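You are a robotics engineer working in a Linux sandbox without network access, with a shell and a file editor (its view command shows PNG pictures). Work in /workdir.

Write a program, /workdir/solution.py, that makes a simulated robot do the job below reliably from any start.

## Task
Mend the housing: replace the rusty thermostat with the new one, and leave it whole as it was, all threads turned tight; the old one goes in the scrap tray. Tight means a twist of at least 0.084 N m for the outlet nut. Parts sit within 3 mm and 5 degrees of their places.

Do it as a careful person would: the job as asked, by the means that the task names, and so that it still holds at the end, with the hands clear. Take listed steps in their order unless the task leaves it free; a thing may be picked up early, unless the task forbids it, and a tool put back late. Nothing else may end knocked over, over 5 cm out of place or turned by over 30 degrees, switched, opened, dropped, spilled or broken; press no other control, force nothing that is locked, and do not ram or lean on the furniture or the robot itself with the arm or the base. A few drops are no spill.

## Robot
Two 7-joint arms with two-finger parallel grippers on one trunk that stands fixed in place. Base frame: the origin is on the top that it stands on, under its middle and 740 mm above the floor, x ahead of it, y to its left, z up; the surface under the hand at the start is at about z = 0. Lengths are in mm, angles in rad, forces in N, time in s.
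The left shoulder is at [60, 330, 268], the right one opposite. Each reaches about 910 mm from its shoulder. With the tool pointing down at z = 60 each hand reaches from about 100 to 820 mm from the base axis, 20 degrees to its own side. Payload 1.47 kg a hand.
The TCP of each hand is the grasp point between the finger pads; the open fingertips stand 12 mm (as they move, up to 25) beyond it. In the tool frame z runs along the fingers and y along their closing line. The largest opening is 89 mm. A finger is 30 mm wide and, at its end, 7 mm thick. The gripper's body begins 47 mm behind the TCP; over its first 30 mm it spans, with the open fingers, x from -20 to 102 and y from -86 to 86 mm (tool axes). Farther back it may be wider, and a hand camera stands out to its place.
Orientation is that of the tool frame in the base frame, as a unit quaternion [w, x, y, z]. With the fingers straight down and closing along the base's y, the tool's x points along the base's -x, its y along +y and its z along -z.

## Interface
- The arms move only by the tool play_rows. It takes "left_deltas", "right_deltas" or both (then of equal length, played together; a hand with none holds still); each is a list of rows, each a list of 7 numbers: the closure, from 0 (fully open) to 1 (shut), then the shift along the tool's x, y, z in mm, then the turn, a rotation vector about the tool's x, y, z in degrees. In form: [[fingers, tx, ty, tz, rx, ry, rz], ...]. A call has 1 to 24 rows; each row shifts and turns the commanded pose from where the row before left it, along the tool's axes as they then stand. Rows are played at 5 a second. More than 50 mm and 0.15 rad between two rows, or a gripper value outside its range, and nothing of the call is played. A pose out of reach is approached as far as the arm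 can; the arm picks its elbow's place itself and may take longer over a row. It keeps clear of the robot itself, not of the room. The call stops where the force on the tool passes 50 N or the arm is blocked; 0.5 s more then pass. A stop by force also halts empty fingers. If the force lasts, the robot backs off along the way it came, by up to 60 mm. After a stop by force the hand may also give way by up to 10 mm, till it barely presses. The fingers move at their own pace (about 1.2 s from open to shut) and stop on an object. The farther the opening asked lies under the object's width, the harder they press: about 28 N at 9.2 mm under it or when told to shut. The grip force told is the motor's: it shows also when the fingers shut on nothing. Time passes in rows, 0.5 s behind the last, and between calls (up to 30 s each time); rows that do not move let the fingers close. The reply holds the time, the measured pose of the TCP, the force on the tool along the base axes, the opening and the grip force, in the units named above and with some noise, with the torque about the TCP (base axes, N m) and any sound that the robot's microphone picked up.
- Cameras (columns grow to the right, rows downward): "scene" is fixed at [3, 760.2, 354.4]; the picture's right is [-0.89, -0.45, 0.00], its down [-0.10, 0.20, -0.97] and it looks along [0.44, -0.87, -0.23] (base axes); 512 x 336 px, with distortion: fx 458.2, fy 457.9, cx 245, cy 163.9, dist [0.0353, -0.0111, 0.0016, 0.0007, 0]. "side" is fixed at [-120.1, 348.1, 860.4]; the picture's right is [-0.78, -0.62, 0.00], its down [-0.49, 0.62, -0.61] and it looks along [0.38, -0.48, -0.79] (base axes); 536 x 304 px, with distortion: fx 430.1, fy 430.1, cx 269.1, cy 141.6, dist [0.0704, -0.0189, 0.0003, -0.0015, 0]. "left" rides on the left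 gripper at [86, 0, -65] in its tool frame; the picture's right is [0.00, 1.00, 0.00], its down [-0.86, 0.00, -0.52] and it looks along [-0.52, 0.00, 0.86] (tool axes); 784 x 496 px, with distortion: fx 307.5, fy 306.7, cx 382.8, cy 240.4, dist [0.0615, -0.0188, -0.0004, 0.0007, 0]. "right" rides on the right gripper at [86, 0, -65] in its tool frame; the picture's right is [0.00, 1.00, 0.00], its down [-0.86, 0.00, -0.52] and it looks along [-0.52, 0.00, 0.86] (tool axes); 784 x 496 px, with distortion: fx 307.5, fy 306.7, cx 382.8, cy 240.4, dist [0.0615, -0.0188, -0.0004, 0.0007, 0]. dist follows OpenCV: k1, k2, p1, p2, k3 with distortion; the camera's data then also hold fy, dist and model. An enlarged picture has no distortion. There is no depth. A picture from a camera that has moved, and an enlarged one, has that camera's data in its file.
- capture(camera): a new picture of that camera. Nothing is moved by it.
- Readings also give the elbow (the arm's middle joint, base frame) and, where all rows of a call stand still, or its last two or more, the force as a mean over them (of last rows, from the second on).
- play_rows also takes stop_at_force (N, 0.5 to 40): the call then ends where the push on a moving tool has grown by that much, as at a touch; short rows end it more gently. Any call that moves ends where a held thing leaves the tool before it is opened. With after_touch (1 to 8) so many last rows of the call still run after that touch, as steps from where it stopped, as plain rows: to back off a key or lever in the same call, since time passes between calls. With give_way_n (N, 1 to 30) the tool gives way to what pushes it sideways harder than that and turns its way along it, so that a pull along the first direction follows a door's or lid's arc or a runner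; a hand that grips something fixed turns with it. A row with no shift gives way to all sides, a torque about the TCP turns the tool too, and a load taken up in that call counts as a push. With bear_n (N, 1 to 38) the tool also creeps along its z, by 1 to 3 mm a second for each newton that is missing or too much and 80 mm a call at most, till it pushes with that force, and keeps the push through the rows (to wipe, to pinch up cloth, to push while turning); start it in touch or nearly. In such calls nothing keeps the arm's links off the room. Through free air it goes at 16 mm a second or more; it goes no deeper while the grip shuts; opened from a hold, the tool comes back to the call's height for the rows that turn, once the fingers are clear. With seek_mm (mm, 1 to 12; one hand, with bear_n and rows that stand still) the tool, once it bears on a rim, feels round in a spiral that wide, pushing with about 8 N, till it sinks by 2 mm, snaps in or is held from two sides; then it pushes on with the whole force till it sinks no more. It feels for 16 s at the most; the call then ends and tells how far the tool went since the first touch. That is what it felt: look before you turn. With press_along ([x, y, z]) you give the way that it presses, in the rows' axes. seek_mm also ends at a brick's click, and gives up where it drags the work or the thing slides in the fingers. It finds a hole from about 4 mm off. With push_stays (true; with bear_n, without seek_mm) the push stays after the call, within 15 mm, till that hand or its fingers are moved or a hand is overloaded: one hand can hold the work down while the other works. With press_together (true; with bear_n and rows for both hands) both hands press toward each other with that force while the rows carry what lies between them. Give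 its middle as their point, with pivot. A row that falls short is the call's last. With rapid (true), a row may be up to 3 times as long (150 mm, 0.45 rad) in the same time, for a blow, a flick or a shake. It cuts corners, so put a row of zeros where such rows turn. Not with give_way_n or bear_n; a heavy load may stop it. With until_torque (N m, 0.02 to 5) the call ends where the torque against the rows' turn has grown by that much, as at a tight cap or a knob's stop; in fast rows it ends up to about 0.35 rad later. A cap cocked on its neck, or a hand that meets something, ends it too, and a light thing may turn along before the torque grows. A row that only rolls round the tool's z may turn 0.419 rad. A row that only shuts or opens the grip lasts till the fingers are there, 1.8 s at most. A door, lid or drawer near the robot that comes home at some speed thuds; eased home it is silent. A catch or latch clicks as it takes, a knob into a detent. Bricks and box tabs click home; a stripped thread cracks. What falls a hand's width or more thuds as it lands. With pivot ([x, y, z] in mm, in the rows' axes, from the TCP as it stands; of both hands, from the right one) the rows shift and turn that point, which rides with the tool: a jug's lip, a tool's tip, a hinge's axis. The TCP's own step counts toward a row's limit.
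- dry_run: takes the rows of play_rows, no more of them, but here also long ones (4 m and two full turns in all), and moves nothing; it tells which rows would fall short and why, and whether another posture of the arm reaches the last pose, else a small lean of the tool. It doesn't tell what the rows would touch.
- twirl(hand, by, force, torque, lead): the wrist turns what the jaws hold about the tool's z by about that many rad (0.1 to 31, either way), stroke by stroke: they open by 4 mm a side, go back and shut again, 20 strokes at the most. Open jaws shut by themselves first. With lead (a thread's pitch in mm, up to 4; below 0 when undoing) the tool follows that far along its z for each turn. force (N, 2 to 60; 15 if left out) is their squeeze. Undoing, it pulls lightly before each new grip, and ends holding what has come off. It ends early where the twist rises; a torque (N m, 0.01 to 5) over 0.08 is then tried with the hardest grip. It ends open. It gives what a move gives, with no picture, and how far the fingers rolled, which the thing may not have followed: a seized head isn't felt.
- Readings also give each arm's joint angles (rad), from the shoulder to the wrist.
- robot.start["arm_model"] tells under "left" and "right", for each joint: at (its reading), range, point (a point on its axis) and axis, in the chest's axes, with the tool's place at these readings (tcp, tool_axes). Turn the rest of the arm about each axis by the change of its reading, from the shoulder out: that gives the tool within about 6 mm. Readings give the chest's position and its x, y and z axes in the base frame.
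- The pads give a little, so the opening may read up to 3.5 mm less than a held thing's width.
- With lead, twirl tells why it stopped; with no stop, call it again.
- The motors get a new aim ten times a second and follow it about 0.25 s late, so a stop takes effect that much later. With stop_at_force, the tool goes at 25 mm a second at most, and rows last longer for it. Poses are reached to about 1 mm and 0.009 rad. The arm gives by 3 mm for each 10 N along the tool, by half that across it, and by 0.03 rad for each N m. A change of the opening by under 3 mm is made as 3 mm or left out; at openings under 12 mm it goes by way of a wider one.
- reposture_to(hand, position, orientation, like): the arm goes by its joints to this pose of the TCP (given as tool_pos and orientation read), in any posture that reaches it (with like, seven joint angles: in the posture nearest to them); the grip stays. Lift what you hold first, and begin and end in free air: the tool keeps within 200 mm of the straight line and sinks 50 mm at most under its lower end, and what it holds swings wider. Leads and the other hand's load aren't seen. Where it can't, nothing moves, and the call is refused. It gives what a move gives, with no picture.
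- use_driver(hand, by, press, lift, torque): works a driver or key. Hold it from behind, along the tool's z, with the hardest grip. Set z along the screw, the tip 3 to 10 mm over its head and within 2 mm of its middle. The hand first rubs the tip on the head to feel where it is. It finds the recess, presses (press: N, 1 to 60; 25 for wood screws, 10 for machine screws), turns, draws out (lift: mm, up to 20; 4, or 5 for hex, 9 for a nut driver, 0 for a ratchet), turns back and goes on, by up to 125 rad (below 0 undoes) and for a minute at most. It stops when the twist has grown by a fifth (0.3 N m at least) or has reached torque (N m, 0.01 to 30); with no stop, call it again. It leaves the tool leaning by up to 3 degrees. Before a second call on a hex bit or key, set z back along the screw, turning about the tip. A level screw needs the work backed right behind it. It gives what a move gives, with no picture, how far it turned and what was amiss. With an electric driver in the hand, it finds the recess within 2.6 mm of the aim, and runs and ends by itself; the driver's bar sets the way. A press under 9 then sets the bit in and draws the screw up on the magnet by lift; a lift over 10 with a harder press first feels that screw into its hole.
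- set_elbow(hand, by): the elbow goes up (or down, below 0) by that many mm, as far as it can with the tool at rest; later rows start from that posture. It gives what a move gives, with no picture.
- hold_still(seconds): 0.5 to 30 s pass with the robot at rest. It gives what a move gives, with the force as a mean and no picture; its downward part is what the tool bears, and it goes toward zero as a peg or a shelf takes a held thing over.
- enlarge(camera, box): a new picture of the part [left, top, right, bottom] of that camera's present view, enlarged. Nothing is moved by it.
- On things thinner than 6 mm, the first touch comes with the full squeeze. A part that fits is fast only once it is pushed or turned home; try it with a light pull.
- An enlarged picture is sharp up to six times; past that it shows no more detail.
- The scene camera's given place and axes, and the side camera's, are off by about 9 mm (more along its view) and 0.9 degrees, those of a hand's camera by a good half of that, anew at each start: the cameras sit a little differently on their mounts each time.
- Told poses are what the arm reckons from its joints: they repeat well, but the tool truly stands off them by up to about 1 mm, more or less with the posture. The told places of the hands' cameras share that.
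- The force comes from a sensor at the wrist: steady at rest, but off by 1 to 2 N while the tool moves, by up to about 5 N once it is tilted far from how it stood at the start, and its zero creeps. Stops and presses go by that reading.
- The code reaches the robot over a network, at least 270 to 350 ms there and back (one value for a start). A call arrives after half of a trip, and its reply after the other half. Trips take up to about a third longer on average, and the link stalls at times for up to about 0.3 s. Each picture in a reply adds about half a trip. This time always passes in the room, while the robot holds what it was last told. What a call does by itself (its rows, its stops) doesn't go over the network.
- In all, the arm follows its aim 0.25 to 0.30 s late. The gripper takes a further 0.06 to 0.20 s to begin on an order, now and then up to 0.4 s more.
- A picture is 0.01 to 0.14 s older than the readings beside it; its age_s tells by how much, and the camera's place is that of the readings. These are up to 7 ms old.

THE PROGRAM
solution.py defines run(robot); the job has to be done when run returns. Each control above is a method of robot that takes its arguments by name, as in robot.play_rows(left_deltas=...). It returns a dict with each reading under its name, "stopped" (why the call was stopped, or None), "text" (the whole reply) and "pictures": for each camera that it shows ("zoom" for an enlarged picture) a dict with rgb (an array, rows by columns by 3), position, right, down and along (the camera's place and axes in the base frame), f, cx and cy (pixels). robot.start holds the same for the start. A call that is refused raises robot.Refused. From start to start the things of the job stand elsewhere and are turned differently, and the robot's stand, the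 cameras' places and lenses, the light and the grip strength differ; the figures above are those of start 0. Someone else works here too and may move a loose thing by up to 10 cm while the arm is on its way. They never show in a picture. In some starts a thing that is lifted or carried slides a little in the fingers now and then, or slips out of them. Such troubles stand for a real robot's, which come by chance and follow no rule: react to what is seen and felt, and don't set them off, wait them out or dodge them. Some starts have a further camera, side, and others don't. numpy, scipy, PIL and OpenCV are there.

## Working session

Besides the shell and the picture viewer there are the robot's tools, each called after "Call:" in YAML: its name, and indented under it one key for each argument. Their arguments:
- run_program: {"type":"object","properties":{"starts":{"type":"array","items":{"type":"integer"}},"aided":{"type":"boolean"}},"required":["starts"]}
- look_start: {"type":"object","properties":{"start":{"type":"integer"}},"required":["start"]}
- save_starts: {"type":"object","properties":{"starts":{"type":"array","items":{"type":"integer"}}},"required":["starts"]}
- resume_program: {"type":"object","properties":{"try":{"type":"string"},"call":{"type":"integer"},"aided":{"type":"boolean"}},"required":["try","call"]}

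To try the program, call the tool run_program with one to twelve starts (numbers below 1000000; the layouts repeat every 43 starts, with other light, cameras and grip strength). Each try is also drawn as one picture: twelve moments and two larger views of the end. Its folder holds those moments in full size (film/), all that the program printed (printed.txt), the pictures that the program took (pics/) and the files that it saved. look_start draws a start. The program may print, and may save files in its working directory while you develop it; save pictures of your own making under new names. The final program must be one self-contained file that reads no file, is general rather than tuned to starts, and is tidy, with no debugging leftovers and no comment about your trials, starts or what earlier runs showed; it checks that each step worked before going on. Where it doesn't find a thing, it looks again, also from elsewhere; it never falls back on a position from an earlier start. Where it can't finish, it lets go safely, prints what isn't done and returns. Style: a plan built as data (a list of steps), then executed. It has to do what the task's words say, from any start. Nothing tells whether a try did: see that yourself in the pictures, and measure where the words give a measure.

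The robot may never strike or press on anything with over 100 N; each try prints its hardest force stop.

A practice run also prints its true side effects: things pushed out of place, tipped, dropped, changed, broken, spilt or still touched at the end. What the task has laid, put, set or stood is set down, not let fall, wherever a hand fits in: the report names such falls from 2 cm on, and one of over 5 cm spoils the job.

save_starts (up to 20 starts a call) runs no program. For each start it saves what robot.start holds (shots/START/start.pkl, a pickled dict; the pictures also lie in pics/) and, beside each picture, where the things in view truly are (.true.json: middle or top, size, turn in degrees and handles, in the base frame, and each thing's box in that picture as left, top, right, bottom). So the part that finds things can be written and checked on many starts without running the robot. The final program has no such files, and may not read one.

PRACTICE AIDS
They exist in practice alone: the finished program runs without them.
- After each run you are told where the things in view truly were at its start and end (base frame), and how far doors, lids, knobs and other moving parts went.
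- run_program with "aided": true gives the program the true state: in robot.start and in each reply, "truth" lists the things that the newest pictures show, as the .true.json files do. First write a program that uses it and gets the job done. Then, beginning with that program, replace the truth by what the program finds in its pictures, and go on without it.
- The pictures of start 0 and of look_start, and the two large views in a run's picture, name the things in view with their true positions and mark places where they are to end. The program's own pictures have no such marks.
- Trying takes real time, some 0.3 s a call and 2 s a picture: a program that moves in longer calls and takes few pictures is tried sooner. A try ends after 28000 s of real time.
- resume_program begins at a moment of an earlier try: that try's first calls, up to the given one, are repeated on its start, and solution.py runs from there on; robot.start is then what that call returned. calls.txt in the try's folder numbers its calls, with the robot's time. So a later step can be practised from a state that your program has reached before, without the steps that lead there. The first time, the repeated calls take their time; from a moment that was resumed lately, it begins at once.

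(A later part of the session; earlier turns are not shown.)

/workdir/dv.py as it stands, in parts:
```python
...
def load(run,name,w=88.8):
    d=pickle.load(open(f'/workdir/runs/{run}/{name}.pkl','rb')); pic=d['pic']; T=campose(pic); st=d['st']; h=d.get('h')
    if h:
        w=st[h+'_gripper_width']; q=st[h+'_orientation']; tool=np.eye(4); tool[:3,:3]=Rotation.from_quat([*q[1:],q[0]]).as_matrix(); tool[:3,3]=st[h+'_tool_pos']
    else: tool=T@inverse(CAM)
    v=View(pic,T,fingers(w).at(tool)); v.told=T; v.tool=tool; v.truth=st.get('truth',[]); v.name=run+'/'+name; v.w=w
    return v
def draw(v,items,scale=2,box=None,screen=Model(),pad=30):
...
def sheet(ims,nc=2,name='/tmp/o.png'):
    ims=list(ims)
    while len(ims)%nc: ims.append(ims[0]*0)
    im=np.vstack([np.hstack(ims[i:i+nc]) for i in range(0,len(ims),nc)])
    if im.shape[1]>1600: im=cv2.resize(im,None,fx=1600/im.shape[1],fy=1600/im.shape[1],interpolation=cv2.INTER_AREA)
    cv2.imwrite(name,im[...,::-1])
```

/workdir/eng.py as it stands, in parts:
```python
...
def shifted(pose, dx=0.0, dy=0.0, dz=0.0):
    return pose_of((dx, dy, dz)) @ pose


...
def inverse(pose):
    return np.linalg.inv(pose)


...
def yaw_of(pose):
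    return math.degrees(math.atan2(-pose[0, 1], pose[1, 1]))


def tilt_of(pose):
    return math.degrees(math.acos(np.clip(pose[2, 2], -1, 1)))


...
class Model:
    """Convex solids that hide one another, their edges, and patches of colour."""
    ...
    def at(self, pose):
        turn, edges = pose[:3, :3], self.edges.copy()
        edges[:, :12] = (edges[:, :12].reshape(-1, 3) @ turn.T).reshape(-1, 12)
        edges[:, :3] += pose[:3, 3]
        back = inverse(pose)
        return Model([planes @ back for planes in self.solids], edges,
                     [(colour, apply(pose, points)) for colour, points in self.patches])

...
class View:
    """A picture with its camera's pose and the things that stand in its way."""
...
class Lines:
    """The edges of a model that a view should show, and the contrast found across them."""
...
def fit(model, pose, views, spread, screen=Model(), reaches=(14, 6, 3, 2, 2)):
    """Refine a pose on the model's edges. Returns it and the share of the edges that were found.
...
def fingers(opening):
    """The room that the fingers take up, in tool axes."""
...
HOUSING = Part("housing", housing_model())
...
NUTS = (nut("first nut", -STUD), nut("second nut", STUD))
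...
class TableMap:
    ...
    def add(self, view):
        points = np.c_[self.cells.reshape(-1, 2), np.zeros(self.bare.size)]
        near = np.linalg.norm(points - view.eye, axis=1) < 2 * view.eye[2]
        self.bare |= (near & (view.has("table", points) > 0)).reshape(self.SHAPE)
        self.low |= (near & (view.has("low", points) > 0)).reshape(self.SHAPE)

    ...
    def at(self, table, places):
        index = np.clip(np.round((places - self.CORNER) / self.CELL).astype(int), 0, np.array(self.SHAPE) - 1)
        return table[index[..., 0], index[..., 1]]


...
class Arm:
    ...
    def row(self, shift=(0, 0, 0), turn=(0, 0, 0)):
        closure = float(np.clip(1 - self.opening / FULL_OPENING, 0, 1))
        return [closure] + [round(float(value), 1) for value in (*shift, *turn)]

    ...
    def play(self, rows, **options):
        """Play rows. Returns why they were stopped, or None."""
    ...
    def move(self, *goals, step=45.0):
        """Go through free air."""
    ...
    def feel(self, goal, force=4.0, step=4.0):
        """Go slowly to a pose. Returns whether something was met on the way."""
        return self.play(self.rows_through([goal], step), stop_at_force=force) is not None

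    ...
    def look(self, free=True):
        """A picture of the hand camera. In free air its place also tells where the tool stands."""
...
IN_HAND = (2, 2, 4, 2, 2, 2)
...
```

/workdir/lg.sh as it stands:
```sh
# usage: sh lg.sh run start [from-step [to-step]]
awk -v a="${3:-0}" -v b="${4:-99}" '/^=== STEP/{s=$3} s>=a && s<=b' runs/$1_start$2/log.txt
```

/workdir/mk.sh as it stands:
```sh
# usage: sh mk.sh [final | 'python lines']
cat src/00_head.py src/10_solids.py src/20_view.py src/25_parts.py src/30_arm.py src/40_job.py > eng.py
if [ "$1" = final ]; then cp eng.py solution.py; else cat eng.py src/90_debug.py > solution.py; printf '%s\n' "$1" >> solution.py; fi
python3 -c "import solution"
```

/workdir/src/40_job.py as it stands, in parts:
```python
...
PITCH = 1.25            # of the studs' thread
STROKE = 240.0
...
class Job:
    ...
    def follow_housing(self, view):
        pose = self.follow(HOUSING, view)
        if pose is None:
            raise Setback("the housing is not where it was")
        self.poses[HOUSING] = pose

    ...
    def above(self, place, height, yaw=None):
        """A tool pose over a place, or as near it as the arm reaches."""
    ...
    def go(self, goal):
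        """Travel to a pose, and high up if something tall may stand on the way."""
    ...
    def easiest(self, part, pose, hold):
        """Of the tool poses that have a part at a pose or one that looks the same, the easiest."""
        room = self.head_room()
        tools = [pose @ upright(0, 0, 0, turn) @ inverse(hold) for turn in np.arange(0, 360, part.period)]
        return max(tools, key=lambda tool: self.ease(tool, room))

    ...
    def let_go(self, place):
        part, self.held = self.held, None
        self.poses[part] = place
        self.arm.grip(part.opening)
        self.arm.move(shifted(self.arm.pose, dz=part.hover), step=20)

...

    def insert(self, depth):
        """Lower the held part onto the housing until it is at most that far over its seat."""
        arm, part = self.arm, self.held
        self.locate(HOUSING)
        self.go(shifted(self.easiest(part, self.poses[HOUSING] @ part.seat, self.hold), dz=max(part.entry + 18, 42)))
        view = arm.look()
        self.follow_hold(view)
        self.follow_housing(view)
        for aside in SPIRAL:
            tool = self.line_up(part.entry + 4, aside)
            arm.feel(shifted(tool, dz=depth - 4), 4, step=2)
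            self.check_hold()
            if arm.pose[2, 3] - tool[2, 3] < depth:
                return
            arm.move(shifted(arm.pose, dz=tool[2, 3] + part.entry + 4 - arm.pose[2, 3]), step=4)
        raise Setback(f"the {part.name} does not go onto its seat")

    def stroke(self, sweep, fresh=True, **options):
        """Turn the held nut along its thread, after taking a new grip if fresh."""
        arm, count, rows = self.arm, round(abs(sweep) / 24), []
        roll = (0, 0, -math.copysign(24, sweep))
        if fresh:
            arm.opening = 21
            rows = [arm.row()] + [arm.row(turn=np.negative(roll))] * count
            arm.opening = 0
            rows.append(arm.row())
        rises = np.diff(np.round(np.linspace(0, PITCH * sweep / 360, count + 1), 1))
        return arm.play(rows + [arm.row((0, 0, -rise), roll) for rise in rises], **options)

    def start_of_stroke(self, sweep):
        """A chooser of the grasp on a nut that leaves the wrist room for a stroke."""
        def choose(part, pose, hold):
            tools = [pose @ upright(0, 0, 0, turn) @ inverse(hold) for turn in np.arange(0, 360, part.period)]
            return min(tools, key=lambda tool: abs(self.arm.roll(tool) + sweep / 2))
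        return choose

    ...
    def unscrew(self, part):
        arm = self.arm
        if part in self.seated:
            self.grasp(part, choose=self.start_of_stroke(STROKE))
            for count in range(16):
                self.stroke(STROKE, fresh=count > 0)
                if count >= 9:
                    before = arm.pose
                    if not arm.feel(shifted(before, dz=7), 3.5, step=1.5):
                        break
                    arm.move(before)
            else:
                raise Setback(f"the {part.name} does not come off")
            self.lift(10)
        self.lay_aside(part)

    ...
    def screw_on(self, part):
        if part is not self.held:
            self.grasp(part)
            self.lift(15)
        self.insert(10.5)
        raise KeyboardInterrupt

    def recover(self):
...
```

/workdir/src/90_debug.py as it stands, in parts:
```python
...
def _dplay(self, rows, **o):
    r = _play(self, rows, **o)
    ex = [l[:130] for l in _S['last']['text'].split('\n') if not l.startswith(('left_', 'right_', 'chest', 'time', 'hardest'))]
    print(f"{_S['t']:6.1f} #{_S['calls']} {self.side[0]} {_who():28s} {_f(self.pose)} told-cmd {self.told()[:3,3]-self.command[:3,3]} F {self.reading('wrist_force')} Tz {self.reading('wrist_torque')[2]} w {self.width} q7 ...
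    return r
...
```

```bash
cd /workdir && sh lg.sh 013 10 | sed -e 's/<[a-z ]* \[.*//' -e 's/told-cmd \[[^]]*\]//' -e 's/look err.*/look/' | cut -c1-170 | grep -v "stroke<" | head -150
```

```text
=== STEP 0 find the housing after call 0 t 0.0 cpu 1
   1.6 #1 l move<travel<find_housing     [370.0 150.0 380.0 y15.0 t20.0]  F [0.7, 0.1, 0.2] Tz 0.0 w 88.8 q7 -141 el [68, 337, 566] left joints allow a turn about the too
       #2 look
           fit model [493.0 31.3 -9.1 y0.5 t0.3] sup 0.55 moved [-0.27  0.02 -0.23]
           fit model [468.3 32.8 -8.2 y5.7 t0.1] sup 0.22 moved [-0.56 -0.14 -4.71]
           fit model [493.0 31.3 -9.1 y0.6 t0.3] sup 0.54 moved [-0.22  0.04 -0.17]
           fit new thermostat [341.0 64.6 2.0 y26.0 t0.1] sup 0.83 moved [-0.01  0.03  0.33]
           fit new thermostat [736.2 119.0 1.1 y73.9 t0.0] sup 0.29 moved [0.25 0.3  2.25]
           fit new thermostat [729.4 30.5 7.5 y-3.6 t0.0] sup 0.14 moved [ 0.51 -0.48  5.08]
           fit scrap tray [728.3 52.9 -1.9 y16.3 t0.1] sup 0.33 moved [ 0.05 -1.28  1.01]
           fit scrap tray [795.1 69.0 13.5 y57.9 t0.1] sup 0.15 moved [ 0.85 -0.27  6.99]
           fit scrap tray [811.9 63.4 -8.0 y0.2 t0.2] sup 0.75 moved [ 0.22  0.81 -0.25]
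  15.7 #4 r move<travel<find_housing     [370.0 -150.0 380.0 y-15.0 t20.0]  F [0.1, -0.3, -0.1] Tz -0.02 w 88.8 q7 -123 el [116, -419, 546] right joints allow a turn abou
       #5 look
           fit model [507.7 20.9 -6.5 y0.7 t0.1] sup 0.38 moved [1.3  1.27 0.94]
           fit model [592.0 195.5 0.3 y-25.1 t0.1] sup 0.20 moved [-0.45  0.65 -0.01]
           fit model [457.1 1.5 5.4 y45.6 t0.1] sup 0.24 moved [-0.2  -0.22  2.58]
           fit new thermostat [347.2 51.5 -2.6 y19.0 t0.1] sup 0.91 moved [-0.03  0.06 -0.26]
           fit new thermostat [347.1 51.4 -2.3 y20.5 t0.1] sup 0.90 moved [ 0.06  0.14 -0.42]
           fit new thermostat [347.3 51.9 -4.1 y25.3 t0.1] sup 0.87 moved [ 0.05  0.1  -0.29]
           fit scrap tray [408.7 92.1 11.2 y79.9 t0.2] sup 0.29 moved [-2.26  1.42  3.57]
           fit scrap tray [412.3 30.3 -13.7 y22.5 t0.0] sup 0.19 moved [1.85 1.38 3.15]
           fit scrap tray [400.3 -2.5 -1.5 y95.1 t0.1] sup 0.09 moved [-0.14  1.61  2.65]
done: find the housing
=== STEP 1 choose the arm after call 5 t 15.7 cpu 6
  20.7 #6 l move<choose_arm              [490.0 310.1 498.1 y42.3 t0.1]  F [0.2, 0.0, 0.0] Tz 0.0 w 88.8 q7 -135 el [116, 325, 559] left joints allow a turn about the too
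done: choose the arm
=== STEP 2 calibrate the hand camera after call 6 t 20.7 cpu 6
  23.2 #7 r move<travel
  24.7 #8 set_elbow {'hand': 'right', 'by': 150} -> {'tool_pos': [493.3, 31.5, 214.8], 'elbow': [136.2, -192.0, 520.9], 'wrist_torque': [0.02, -0.02, -0.01], 'gripper_wid
       #9 look
           fit model [502.9 23.8 -9.0 y-0.3 t0.8] sup 0.72 moved [-0.07 -0.13 -0.06]
           fit model [488.5 14.4 -10.1 y12.2 t0.1] sup 0.19 moved [ 0.55 -0.75  4.3 ]
           fit model [620.7 176.0 -14.7 y46.2 t0.1] sup 0.12 moved [ 0.1  -0.33 -4.76]
           fit model [502.9 23.7 -9.0 y-0.3 t0.8] sup 0.72 moved [-0.02 -0.04 -0.04]
           fit new thermostat [866.9 5.1 -3.1 y68.2 t0.0] sup 0.33 moved [-0.05 -0.4   0.26]
           fit new thermostat [738.8 32.0 -8.5 y78.1 t0.0] sup 0.20 moved [-0.54  0.01 -6.34]
           fit new thermostat [736.8 58.0 -0.1 y77.4 t0.1] sup 0.30 moved [ 0.41 -0.95  4.32]
           fit scrap tray [805.6 37.6 9.3 y47.6 t0.0] sup 0.19 moved [0.63 0.47 5.44]
           fit scrap tray [826.8 42.4 -6.8 y79.7 t0.1] sup 0.29 moved [ 0.09  0.94 -2.59]
           fit scrap tray [814.5 71.9 -23.3 y34.8 t0.1] sup 0.19 moved [-0.36  0.51 -7.11]
  32.4 #10 r move<travel
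  33.9 #11 set_elbow {'hand': 'right', 'by': 150} -> {'tool_pos': [503.3, 23.8, 215.0], 'elbow': [142.0, -195.1, 521.0], 'wrist_torque': [0.01, -0.03, -0.02], 'gripper_wi
       #12 look
           fit model [492.6 29.1 -8.8 y-0.1 t0.6] sup 0.72 moved [-0.07  0.1   0.  ]
           fit model [513.7 24.9 -8.1 y-37.2 t0.0] sup 0.08 moved [-1.4   0.62  1.85]
           fit model [538.3 0.9 -4.2 y-60.9 t0.1] sup 0.14 moved [ 2.87  0.86 -6.11]
           fit model [492.5 29.2 -8.8 y-0.1 t0.6] sup 0.72 moved [-0.02  0.03  0.02]
           fit new thermostat [344.1 62.3 -3.7 y20.2 t0.1] sup 0.89 moved [-0.14  0.   -0.11]
           fit new thermostat [344.0 62.3 -3.8 y20.0 t0.0] sup 0.87 moved [-0.22 -0.47  1.76]
           fit new thermostat [340.6 62.1 -8.0 y73.6 t0.1] sup 0.61 moved [0.66 0.67 0.61]
           fit scrap tray [261.1 62.6 -11.0 y48.3 t0.0] sup 0.13 moved [ 0.08  0.49 -0.69]
           fit scrap tray [293.1 119.3 -3.9 y-8.5 t0.1] sup 0.11 moved [ 0.64 -0.71 -2.4 ]
           fit scrap tray [330.1 -12.1 -8.4 y42.2 t0.1] sup 0.15 moved [ 0.61  0.71 -4.33]
  42.0 #13 r move<travel
  43.6 #14 set_elbow {'hand': 'right', 'by': 150} -> {'tool_pos': [492.5, 29.0, 214.5], 'elbow': [145.1, -209.0, 527.0], 'wrist_torque': [-0.01, -0.02, -0.01], 'gripper_w
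       #15 look
           fit model [502.3 35.3 -8.8 y-0.2 t0.5] sup 0.76 moved [ 0.08 -0.01  0.03]
           fit model [556.6 113.1 -6.8 y137.5 t0.1] sup 0.06 moved [ 1.36 -1.86 -8.81]
           fit model [448.1 180.6 2.4 y161.2 t0.1] sup 0.22 moved [-1.33  1.11  5.27]
           fit model [502.3 35.3 -8.8 y-0.2 t0.5] sup 0.76 moved [0.02 0.01 0.01]
           fit new thermostat [349.8 69.1 -12.0 y22.5 t0.1] sup 0.84 moved [-0.18  0.15 -0.34]
           fit new thermostat [759.3 12.1 -9.0 y101.2 t0.0] sup 0.18 moved [0.02 1.77 3.69]
           fit new thermostat [765.4 109.6 5.4 y157.5 t0.0] sup 0.33 moved [ 1.74 -1.98  4.04]
           fit scrap tray [800.3 64.3 -5.4 y2.2 t0.2] sup 0.26 moved [-1.47  1.7  -0.71]
           fit scrap tray [755.9 64.5 -4.4 y90.6 t0.1] sup 0.18 moved [0.01 0.74 4.78]
           fit scrap tray [822.3 64.2 -3.4 y89.8 t0.5] sup 0.93 moved [0.28 0.11 0.01]
done: calibrate the hand camera
MOUNT [  0.79   0.01 -10.44] [-0.01  0.55  0.36] [499.4 29.5 0.0 y-0.2 t0.0] {'housing': ('[499.4 29.5 0.0 y-0.2 t0.0]', 0.55), 'new thermostat': ('[347.2 51.5 0.0 y19.0 
=== STEP 3 take off the first nut after call 15 t 43.6 cpu 13
  47.7 #16 r move<travel<go<locate<grasp
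       #17 look
           fit housing [499.3 29.4 -0.1 y-0.3 t0.1] sup 0.84 moved [-0.12 -0.05 -0.11]
           fit first nut [450.4 29.8 84.9 y1.9 t0.1] sup 0.77 moved [0.08 0.12 0.  ]
           fit first nut [450.4 29.7 85.0 y7.7 t0.1] sup 0.73 moved [0.01 0.09 0.01]
           fit first nut [450.3 29.8 85.1 y22.9 t0.0] sup 0.57 moved [-0.1   0.14  0.13]
           fit first nut [450.4 29.7 85.0 y50.2 t0.1] sup 0.74 moved [0.06 0.1  0.07]
  50.1 #18 r move<travel<go<grasp
       #19 look
           fit housing [499.4 29.0 0.1 y-0.2 t0.3] sup 0.83 moved [ 0.18 -0.46  0.07]
           fit first nut [450.7 29.2 85.1 y-0.9 t0.0] sup 0.81 moved [ 0.03 -0.25 -0.13]
  51.8 #20 r move<grasp
  53.6 #21 r feel<grasp
  55.0 #22 r grip<grasp
  57.9 #23 r stroke
  64.1 #24 r stroke
  70.4 #25 r stroke
  76.8 #26 r stroke
  83.8 #27 r stroke
  90.5 #28 r stroke
  97.3 #29 r stroke
 103.5 #30 r stroke
 109.7 #31 r stroke
 116.0 #32 r stroke
 117.8 #33 r feel
 119.3 #34 r feel<lift
 121.9 #35 r move<travel<go<set_down<lay_aside
       #36 look
 123.6 #37 r move<set_down<lay_aside
 126.7 #38 r feel<set_down<lay_aside
 128.1 #39 r grip<let_go<set_down<lay_aside
 129.3 #40 r move<let_go<set_down<lay_aside
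 131.0 #41 r move<travel<go<locate<lay_aside
       #42 look
           fit first nut [416.0 -94.9 0.5 y-6.1 t0.0] sup 0.79 moved [-0.06 -0.1   0.13]
           fit first nut [510.0 0.0 0.0 y-0.0 t0.0] sup 0.00 moved [0. 0. 0.]
           fit first nut [508.5 -202.7 2.3 y-9.3 t0.1] sup 0.00 moved [0. 0. 0.]
done: take off the first nut
=== STEP 4 take off the second nut after call 42 t 131.0 cpu 14
 133.3 #43 r move<travel<go<locate<grasp
       #44 look
           fit housing [499.3 29.5 0.1 y-0.3 t0.0] sup 0.75 moved [-0.12  0.54  0.09]
           fit second nut [548.4 29.3 85.0 y1.6 t0.0] sup 0.70 moved [ 0.   -0.03 -0.05]
           fit second nut [548.4 29.2 85.1 y12.7 t0.0] sup 0.65 moved [ 0.   -0.06 -0.  ]
           fit second nut [548.3 29.2 85.0 y29.2 t0.1] sup 0.59 moved [-0.07 -0.08 -0.07]
           fit second nut [548.3 29.2 85.0 y48.4 t0.0] sup 0.70 moved [-0.1  -0.05 -0.08]
 142.0 #46 r move<travel<go<grasp
       #47 look
           fit housing [499.5 29.7 0.2 y-0.3 t0.2] sup 0.85 moved [0.17 0.2  0.19]
           fit second nut [548.6 29.5 84.9 y0.6 t0.0] sup 0.74 moved [ 0.08 -0.21 -0.26]
 143.7 #48 r move<grasp
 145.6 #49 r feel<grasp
 147.0 #50 r grip<grasp
 149.8 #51 r stroke
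 156.3 #52 r stroke
 162.5 #53 r stroke
 168.8 #54 r stroke
 175.2 #55 r stroke
 181.8 #56 r stroke
 188.2 #57 r stroke
 194.5 #58 r stroke
 200.7 #59 r stroke
 207.0 #60 r stroke
 208.8 #61 r feel
 210.2 #62 r feel<lift
 213.1 #63 r move<travel<go<set_down<lay_aside
       #64 look
 214.7 #65 r move<set_down<lay_aside
 217.9 #66 r feel<set_down<lay_aside
 219.3 #67 r grip<let_go<set_down<lay_aside
 220.6 #68 r move<let_go<set_down<lay_aside
 222.2 #69 r move<travel<go<locate<lay_aside
       #70 look
           fit second nut [490.2 -119.4 0.3 y19.3 t0.0] sup 0.77 moved [-0.07 -0.1   0.07]
           fit second nut [415.9 -94.3 0.6 y20.2 t0.0] sup 0.59 moved [ 0.02 -0.03  0.13]
           fit second nut [587.1 -226.0 3.5 y-5.7 t0.1] sup 0.00 moved [0. 0. 0.]
done: take off the second nut
=== STEP 5 take off the outlet after call 70 t 222.2 cpu 15
 224.7 #71 r move<travel<go<locate<grasp<take_off_out [499.5 29.7 205.0 y-29.3 t0.1]  F [0.0, 0.5, 0.0] Tz -0.02 w 52.5 q7 -105 el [198, -263, 523] right joints allow a t
       #72 look
```

View /workdir/runs/013_start0/film.png

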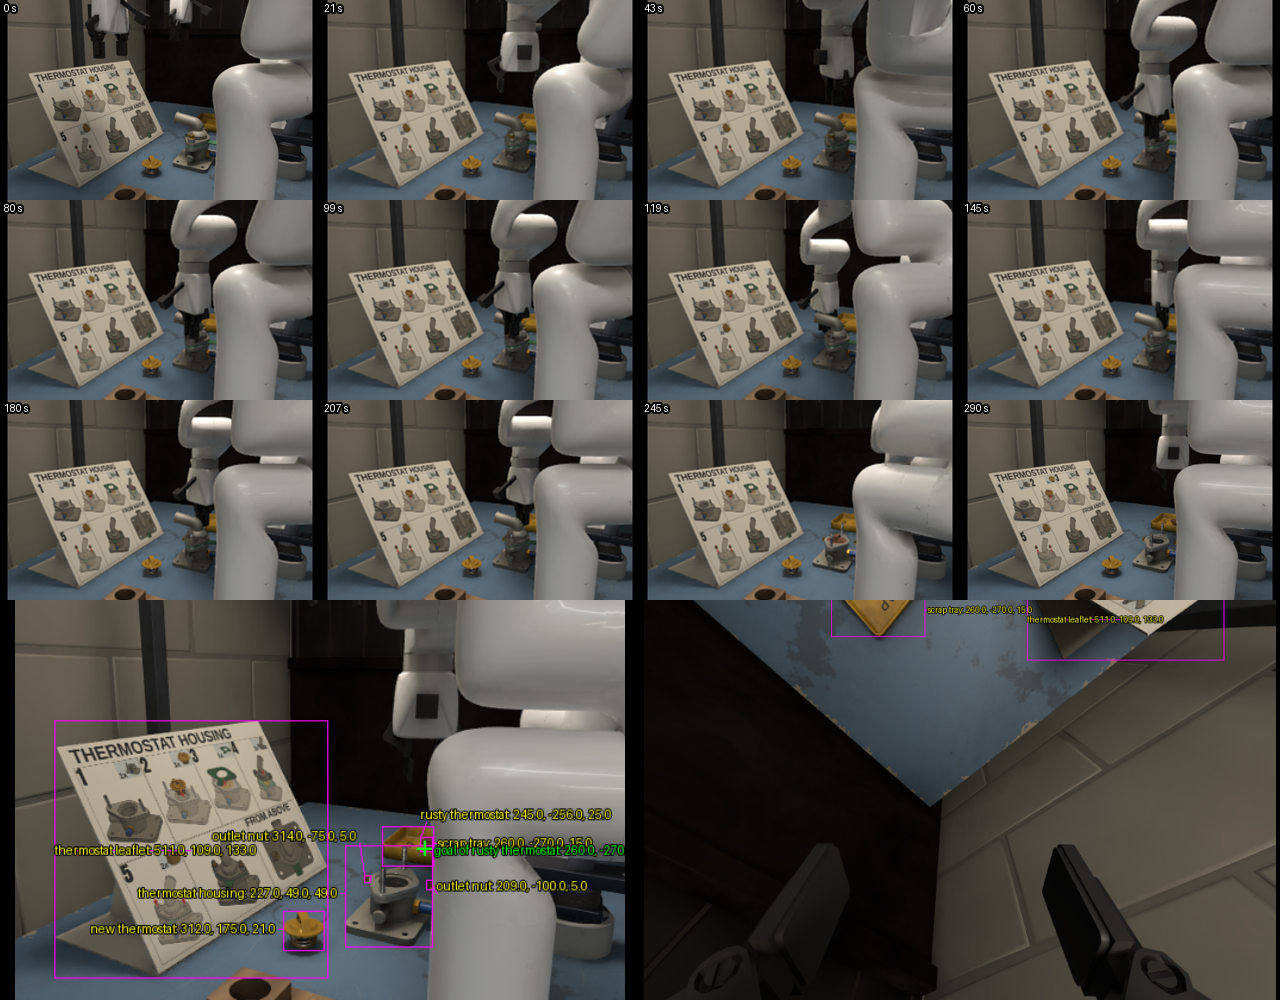

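```bash
cd /workdir && cat dv.py && cat > lg.sh <<'EOF'
# usage: sh lg.sh run start [from-step [to-step]]
awk -v a="${3:-0}" -v b="${4:-99}" '/^=== STEP/{s=$3} s>=a && s<=b' runs/$1_start$2/log.txt | sed -e 's/ \(left\|right\) joints allow.*//' -e 's/told-cmd \[[^]]*\] //' -e 's/move<travel<go/go/' 
EOF
sed -i "s/'time', 'hardest'))\]/'time', 'hardest')) and 'joints allow' not in l]/" src/90_debug.py; grep -n "joints allow" runs/013_start10/log.txt | head -1 | cut -c150-400; sh lg.sh 013 10 5 7 | sed -e 's/look err.*/look/' | cut -c1-150
```

```text
from eng import *
import pickle
def campose(pic):
    T=np.eye(4); R=np.c_[pic['right'],pic['down'],pic['along']]; u,s,vt=np.linalg.svd(R); T[:3,:3]=u@vt; T[:3,3]=pic['position']; return T
CAM=np.eye(4); CAM[:3,:3]=np.c_[[0,1,0],[-.8565,0,-.5162],[-.5162,0,.8565]]; CAM[:3,3]=[86,0,-65]
def load(run,name,w=88.8):
    d=pickle.load(open(f'/workdir/runs/{run}/{name}.pkl','rb')); pic=d['pic']; T=campose(pic); st=d['st']; h=d.get('h')
    if h:
        w=st[h+'_gripper_width']; q=st[h+'_orientation']; tool=np.eye(4); tool[:3,:3]=Rotation.from_quat([*q[1:],q[0]]).as_matrix(); tool[:3,3]=st[h+'_tool_pos']
    else: tool=T@inverse(CAM)
    v=View(pic,T,fingers(w).at(tool)); v.told=T; v.tool=tool; v.truth=st.get('truth',[]); v.name=run+'/'+name; v.w=w
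    return v
def draw(v,items,scale=2,box=None,screen=Model(),pad=30):
    L=[Lines(v,m,p,2,screen) for m,p in items]
    px=np.concatenate([l.pixels for l in L])
    if box is None:
        if len(px)==0: box=[0,0,784,496]
        else:
            lo=np.maximum(px.min(0)-pad,0).astype(int); hi=np.minimum(px.max(0)+pad,v.size).astype(int); box=[*lo,*hi]
    x0,y0,x1,y1=box; scale=min(784/(x1-x0),600/(y1-y0))
    im=(255*(v.rgb[y0:y1,x0:x1]/255.)**0.75).astype(np.uint8)
    im=cv2.resize(im,None,fx=scale,fy=scale,interpolation=cv2.INTER_CUBIC)
    for l in L:
        if not len(l.pixels): continue
        o,c=l.matches()
        for p,oo,cc in zip(l.pixels,o,c):
            q=((p-[x0,y0]+0.5)*scale-0.5)*16
            cv2.circle(im,(int(q[0]),int(q[1])),16,(0,255,0) if cc>0.5 and abs(oo)<0.8 else (255,0,0),-1,cv2.LINE_AA,4)
    out=np.zeros((600,784,3),np.uint8); im=im[:600,:784]; out[:im.shape[0],:im.shape[1]]=im
    cv2.putText(out,getattr(v,'name',''),(5,18),0,0.6,(255,255,0),1)
    return out
def sheet(ims,nc=2,name='/tmp/o.png'):
    ims=list(ims)
    while len(ims)%nc: ims.append(ims[0]*0)
    im=np.vstack([np.hstack(ims[i:i+nc]) for i in range(0,len(ims),nc)])
    if im.shape[1]>1600: im=cv2.resize(im,None,fx=1600/im.shape[1],fy=1600/im.shape[1],interpolation=cv2.INTER_AREA)
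    cv2.imwrite(name,im[...,::-1])
8, 337, 566] left joints allow a turn about the tool's z of: [0.524, -5.585]
=== STEP 5 take off the outlet after call 70 t 222.2 cpu 15
 224.7 #71 r go<locate<grasp<take_off_out [499.5 29.7 205.0 y-29.3 t0.1] F [0.0, 0.5, 0.0] Tz -0.02 w 52.5 q7 -105 el [198, -263, 523]
       #72 look
           fit housing [499.4 29.7 0.2 y-0.1 t0.1] sup 0.78 moved [-0.04 -0.05  0.2 ]
           fit outlet [499.6 29.8 64.9 y-0.2 t0.0] sup 0.73 moved [ 0.18  0.06 -0.26]
 233.2 #74 r go<grasp<take_off_outlet [499.6 37.8 171.2 y89.8 t0.0] F [0.3, -0.1, 0.4] Tz -0.01 w 52.5 q7 129 el [179, -221, 518]
       #75 look
           fit housing [499.5 29.6 -0.1 y-0.1 t0.1] sup 0.86 moved [ 0.09 -0.02 -0.1 ]
           fit outlet [499.6 29.7 65.0 y-0.2 t0.1] sup 0.74 moved [0.03 0.   0.1 ]
 235.0 #76 r move<grasp<take_off_outlet   [499.7 37.8 162.9 y89.8 t0.0] F [0.6, 0.0, 0.6] Tz 0.0 w 52.5 q7 129 el [180, -219, 517]
 237.9 #77 r feel<grasp<take_off_outlet   [499.6 37.7 125.9 y89.8 t0.0] F [0.3, 0.1, 0.2] Tz -0.02 w 52.5 q7 129 el [188, -212, 509]
 239.5 #78 r grip<grasp<take_off_outlet   [499.6 37.7 125.9 y89.8 t0.0] F [-0.1, 0.0, 0.1] Tz -0.01 w 32.0 q7 129 el [188, -212, 509]
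 242.5 #79 r feel<lift<take_off_outlet    [499.7 37.8 168.4 y89.8 t0.0] F [0.3, 0.1, -2.1] Tz -0.02 w 32.0 q7 129 el [179, -219, 517]
       #80 look
 247.1 #81 r go<set_down<lay_aside<take_o [617.0 -100.0 96.1 y179.8 t0.1] F [0.4, 0.2, -2.5] Tz -0.03 w 32.0 q7 24 el [252, -256, 482]
       #82 look
           fit outlet [625.5 -99.9 35.8 y89.8 t0.4] sup 0.83 moved [ 0.15 -0.13  0.82]
 248.8 #83 r move<set_down<lay_aside<take_off_outlet [617.0 -100.3 78.3 y179.7 t0.4] F [0.7, -0.1, -1.8] Tz -0.01 w 32.0 q7 23 el [257, -256, 479]
 251.7 #84 r feel<set_down<lay_aside<take_off_outlet [617.0 -100.2 62.5 y179.7 t0.4] F [0.1, -0.1, -1.6] Tz -0.03 w 32.0 q7 24 el [262, -253, 473]
 253.4 #85 r grip<let_go<set_down<lay_aside<take_off_ [617.0 -100.2 62.5 y179.7 t0.4] F [0.3, -0.1, 0.1] Tz -0.03 w 52.5 q7 24 el [262, -253, 473]
 254.8 #86 r move<let_go<set_down<lay_aside<take_off_ [617.0 -100.2 107.5 y179.7 t0.4] F [0.0, 0.1, 0.1] Tz -0.02 w 52.5 q7 23 el [248, -259, 486]
 256.5 #87 r go<locate<lay_aside<take_off [625.0 -100.0 205.0 y179.7 t0.0] F [0.5, 0.0, 0.3] Tz -0.02 w 52.5 q7 23 el [234, -263, 500]
       #88 look
           fit outlet [624.3 -99.5 2.9 y89.8 t0.1] sup 0.84 moved [ 0.21 -0.02  0.36]
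           fit outlet [524.5 40.1 0.1 y-73.9 t0.0] sup 0.09 moved [-0.27  1.8   1.03]
           fit outlet [530.5 22.6 0.1 y-123.8 t0.1] sup 0.24 moved [ 1.33  0.04 -0.56]
done: take off the outlet
=== STEP 6 take off the gasket after call 88 t 256.5 cpu 16
done: take off the gasket
=== STEP 7 put the rusty thermostat in the scrap tray after call 88 t 256.5 cpu 16
 258.6 #89 r go<locate<scrap  [646.7 -26.5 205.0 y179.7 t0.1] F [0.3, 0.1, 0.7] Tz -0.02 w 52.5 q7 29 el [269, -228, 453]
       #90 look
           fit scrap tray [818.8 58.2 -1.4 y-0.3 t0.0] sup 0.95 moved [ 0.01 -0.01 -0.12]
           fit scrap tray [675.9 74.9 1.5 y-4.0 t0.0] sup 0.12 moved [-1.73  1.38  0.82]
           fit scrap tray [818.9 87.7 0.0 y-0.3 t0.0] sup 0.56 moved [-0.   -0.08 -0.01]
 261.0 #91 r go<locate<grasp<scrap [499.5 29.6 205.0 y179.8 t0.0] F [0.0, 0.2, -0.6] Tz -0.03 w 30.5 q7 41 el [181, -243, 525]
       #92 look
           fit housing [499.3 29.7 0.2 y-0.1 t0.1] sup 0.92 moved [-0.29  0.05  0.24]
           fit rusty thermostat [499.9 29.7 36.6 y0.2 t0.2] sup 0.76 moved [ 0.59 -0.06  1.32]
 263.9 #93 r go<grasp<scrap   [494.2 29.6 140.6 y-179.8 t145.0] F [-0.3, -0.1, 0.3] Tz 0.0 w 30.5 q7 92 el [144, -248, 541]
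       #94 look
           fit housing [499.1 29.7 -0.1 y-0.1 t0.1] sup 0.96 moved [-0.13  0.01 -0.07]
           fit rusty thermostat [499.4 29.7 36.4 y-0.3 t0.0] sup 0.75 moved [ 0.24 -0.06  1.43]
 265.7 #95 r move<grasp<scrap             [493.6 29.7 132.3 y179.7 t145.0] F [-0.1, -0.1, 0.2] Tz -0.01 w 30.5 q7 94 el [148, -244, 539]
 268.5 #96 r feel<grasp<scrap             [493.8 29.7 95.3 y179.7 t145.0] F [-0.1, -0.1, 0.3] Tz -0.01 w 30.5 q7 101 el [163, -228, 528]
 270.1 #97 r grip<grasp<scrap             [493.8 29.7 95.3 y179.7 t145.0] F [-0.2, -0.1, 0.3] Tz -0.02 w 12.0 q7 101 el [163, -228, 528]
 273.2 #98 r feel<lift<scrap              [493.8 29.7 137.3 y179.7 t145.0] F [-0.3, 0.1, -0.6] Tz -0.03 w 12.0 q7 93 el [145, -247, 539]
 275.8 #99 r move<scrap                   [798.7 40.8 109.4 y-153.3 t145.0] F [-0.5, 0.1, 0.3] Tz -0.05 w 12.0 q7 12 el [327, -230, 354]
 276.9 #100 r go<set_down<scrap [798.7 40.7 99.4 y-153.3 t145.0] F [-0.3, -0.5, -0.3] Tz 0.0 w 12.0 q7 12 el [327, -228, 348]
       #101 look
           fit rusty thermostat [803.7 42.5 38.5 y-153.2 t0.3] sup 0.91 moved [-0.2  -0.14 -0.97]
 278.7 #102 r move<set_down<scrap          [798.8 40.8 83.4 y-153.6 t144.9] F [-0.4, -0.3, -0.4] Tz -0.02 w 12.0 q7 12 el [330, -225, 339]
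 281.7 #103 r feel<set_down<scrap          [798.7 40.8 62.4 y-153.6 t144.9] F [-0.4, -0.6, 2.4] Tz -0.01 w 12.0 q7 12 el [332, -224, 328]
 283.4 #104 r grip<let_go<set_down<scrap   [798.7 40.8 62.4 y-153.6 t144.9] F [-0.5, -0.4, 0.9] Tz -0.03 w 30.0 q7 12 el [331, -225, 328]
 284.9 #105 r move<let_go<set_down<scrap   [798.7 40.8 107.3 y-153.6 t144.9] F [-0.4, -0.4, 0.8] Tz -0.02 w 30.0 q7 12 el [327, -227, 352]
       #106 look
           fit rusty thermostat [802.8 44.1 3.8 y-157.3 t0.0] sup 0.72 moved [-0.91  0.85 -0.18]
 287.5 #107 r move<scrap                   [646.2 35.2 205.0 y-153.4 t145.0] F [-0.2, -0.8, 0.3] Tz 0.03 w 30.0 q7 25 el [220, -264, 510]
done: put the rusty thermostat in the scrap tray
```

```bash
cd /workdir && cat >> dv.py <<'EOF'
def V(run,n):
    d=pickle.load(open(f'/workdir/runs/{run}/v{n}.pkl','rb')); pic=dict(d['pic']); pic['rgb']=cv2.imdecode(pic['rgb'],1)
    v=View(pic,d['pose'],fingers(d['w']).at(d['tool']),d['tool']); v.truth=d['truth']; v.name=f'{run}/{n}'; v.w=d['w']; return v
def F(run): return pickle.load(open(f'/workdir/runs/{run}/fits.pkl','rb'))
def f(p): return f"[{p[0,3]:.1f} {p[1,3]:.1f} {p[2,3]:.1f} y{yaw_of(p):.1f} t{tilt_of(p):.1f}]"
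np.set_printoptions(suppress=True, precision=2, linewidth=200)
EOF
python3 - <<'EOF'
from dv import *
ims=[]
for r,n in (('013_start10',36),('013_start10',64),('013_start0',None),('013_start7',None)):
    if n is None:
        import re
        L=open(f'runs/{r}/log.txt').read().split('\n')
        i=[k for k,l in enumerate(L) if 'go<set_down' in l][0]; n=int(re.search(r'#(\d+)',L[i+1]).group(1))
    v=V(r,n); N=NUTS[0]
    g=v.tool@inverse(N.grasp)
    p,s=fit(N.model,g,[v],IN_HAND,Model(),(6,4,3,2,2)); print(f(g),f(p),s,(inverse(v.tool)@p)[:3,3], len(Lines(v,N.model,p,2,Model()).points))
    ims.append(draw(v,[(N.model,p)]))
sheet(ims)
EOF
```

```text
[414.0 -94.8 35.3 y-120.9 t0.3] [414.2 -95.0 34.4 y-121.1 t0.3] 0.6363289413543848 [-0.28 -0.08 27.36] 52
[489.9 -120.2 34.8 y-119.3 t0.2] [490.0 -120.4 34.5 y-119.5 t0.5] 0.6374844865730176 [-0.13 -0.1  26.86] 52
[315.5 -74.8 35.0 y151.0 t0.2] [315.8 -74.8 35.3 y150.8 t0.2] 0.6283568071781612 [ 0.19  0.3  26.16] 61
[625.1 -99.5 34.9 y148.8 t0.2] [625.4 -99.5 35.6 y148.7 t0.4] 0.6403479301461986 [ 0.19  0.26 25.83] 51
```

View /tmp/o.png

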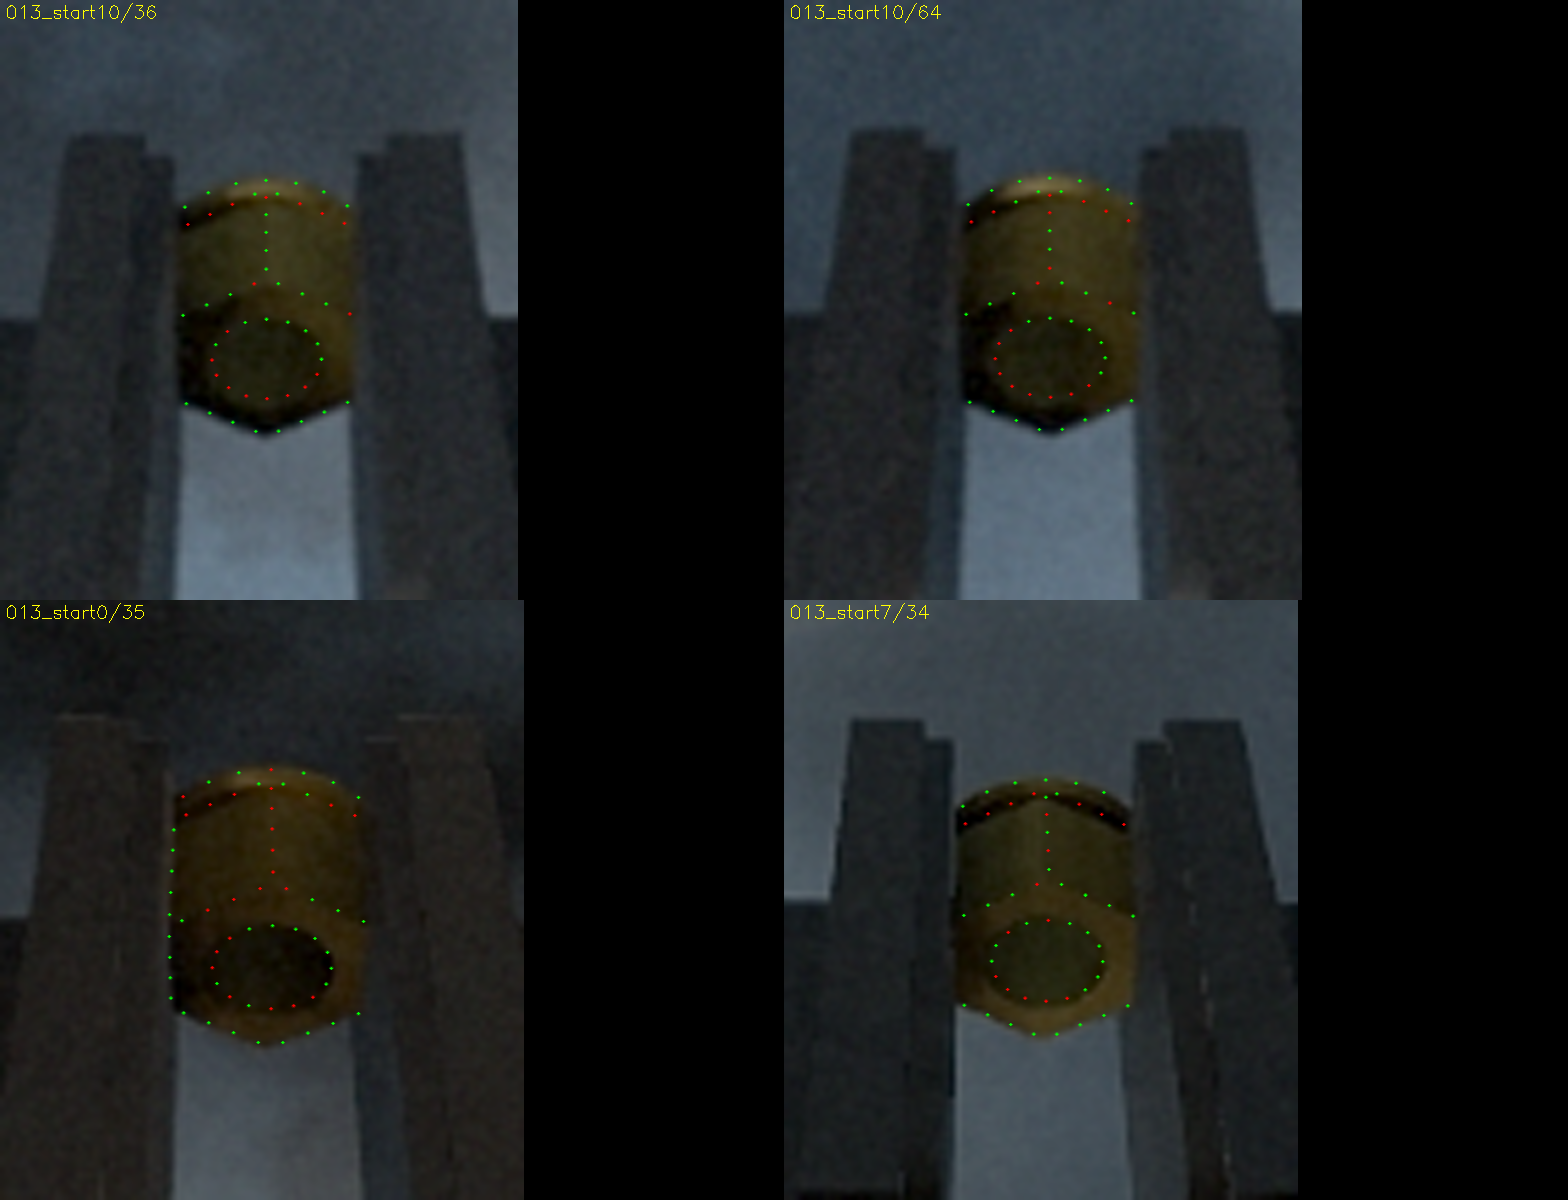

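```bash
cd /workdir && python3 - <<'EOF'
p='src/40_job.py'; s=open(p).read()
s=s.replace('''    def insert(self, depth):''','''    def insert(self, depth, choose=None):''')
s=s.replace('''        self.go(shifted(self.easiest(part, self.poses[HOUSING] @ part.seat, self.hold), dz=max(part.entry + 18, 42)))
''','''        tool = (choose or self.easiest)(part, self.poses[HOUSING] @ part.seat, self.hold)
        self.go(shifted(tool, dz=max(part.entry + 18, 42)))
''')
s=s.replace('''    def stroke(self, sweep, fresh=True, **options):
        """Turn the held nut along its thread, after taking a new grip if fresh."""
        arm, count, rows = self.arm, round(abs(sweep) / 24), []
        roll = (0, 0, -math.copysign(24, sweep))
        if fresh:
            arm.opening = 21
            rows = [arm.row()] + [arm.row(turn=np.negative(roll))] * count
            arm.opening = 0
            rows.append(arm.row())
        rises = np.diff(np.round(np.linspace(0, PITCH * sweep / 360, count + 1), 1))
        return arm.play(rows + [arm.row((0, 0, -rise), roll) for rise in rises], **options)
''','''    def regrip(self, sweep):
        """Rows that let go of a nut, turn the hand by a sweep and take the nut again."""
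        arm, count = self.arm, math.ceil(abs(sweep) / 24)
        arm.opening = 21
        rows = [arm.row()] + [arm.row(turn=(0, 0, -sweep / count))] * count
        arm.opening = 0
        return rows + [arm.row()]

    def stroke(self, sweep, step=24.0):
        """Rows that turn the held nut along its thread; below 0 is clockwise from above."""
        count = round(abs(sweep) / step)
        rises = np.diff(np.round(np.linspace(0, PITCH * sweep / 360, count + 1), 1))
        return [self.arm.row((0, 0, -rise), (0, 0, -sweep / count)) for rise in rises]
''')
s=s.replace('''                self.stroke(STROKE, fresh=count > 0)
''','''                arm.play((self.regrip(-STROKE) if count else []) + self.stroke(STROKE))
''')
s=s.replace('''        self.insert(10.5)
        raise KeyboardInterrupt
''','''        self.insert(10.5, self.start_of_stroke(-STROKE))
        arm = self.arm
        arm.play(self.stroke(-STROKE), until_torque=0.1)
        before = arm.pose
        print("PULL", arm.feel(shifted(before, dz=5), 3.5, step=1))
        arm.move(before)
        for count in range(6):
            arm.play(self.regrip(STROKE))
            print("FAST", arm.play(self.stroke(-STROKE), until_torque=0.1))
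        arm.look(False)
        for count in range(6):
            arm.play(self.regrip(STROKE))
            for _ in range(4):
                stop = arm.play(self.stroke(-60, 5), until_torque=0.12)
                if stop:
                    arm.play([arm.row()] * 3)
                    arm.look(False)
                    for _ in range(3):
                        arm.play(self.stroke(-2, 1) + [arm.row()] * 3)
                    arm.look(False)
                    self.let_go(self.poses[HOUSING] @ part.seat)
                    self.seated.add(part)
                    self.follow_housing(arm.look())
                    return
        raise KeyboardInterrupt
''')
open(p,'w').write(s)
EOF
sh mk.sh '_STOP=12'
```

```text
(no output)
```

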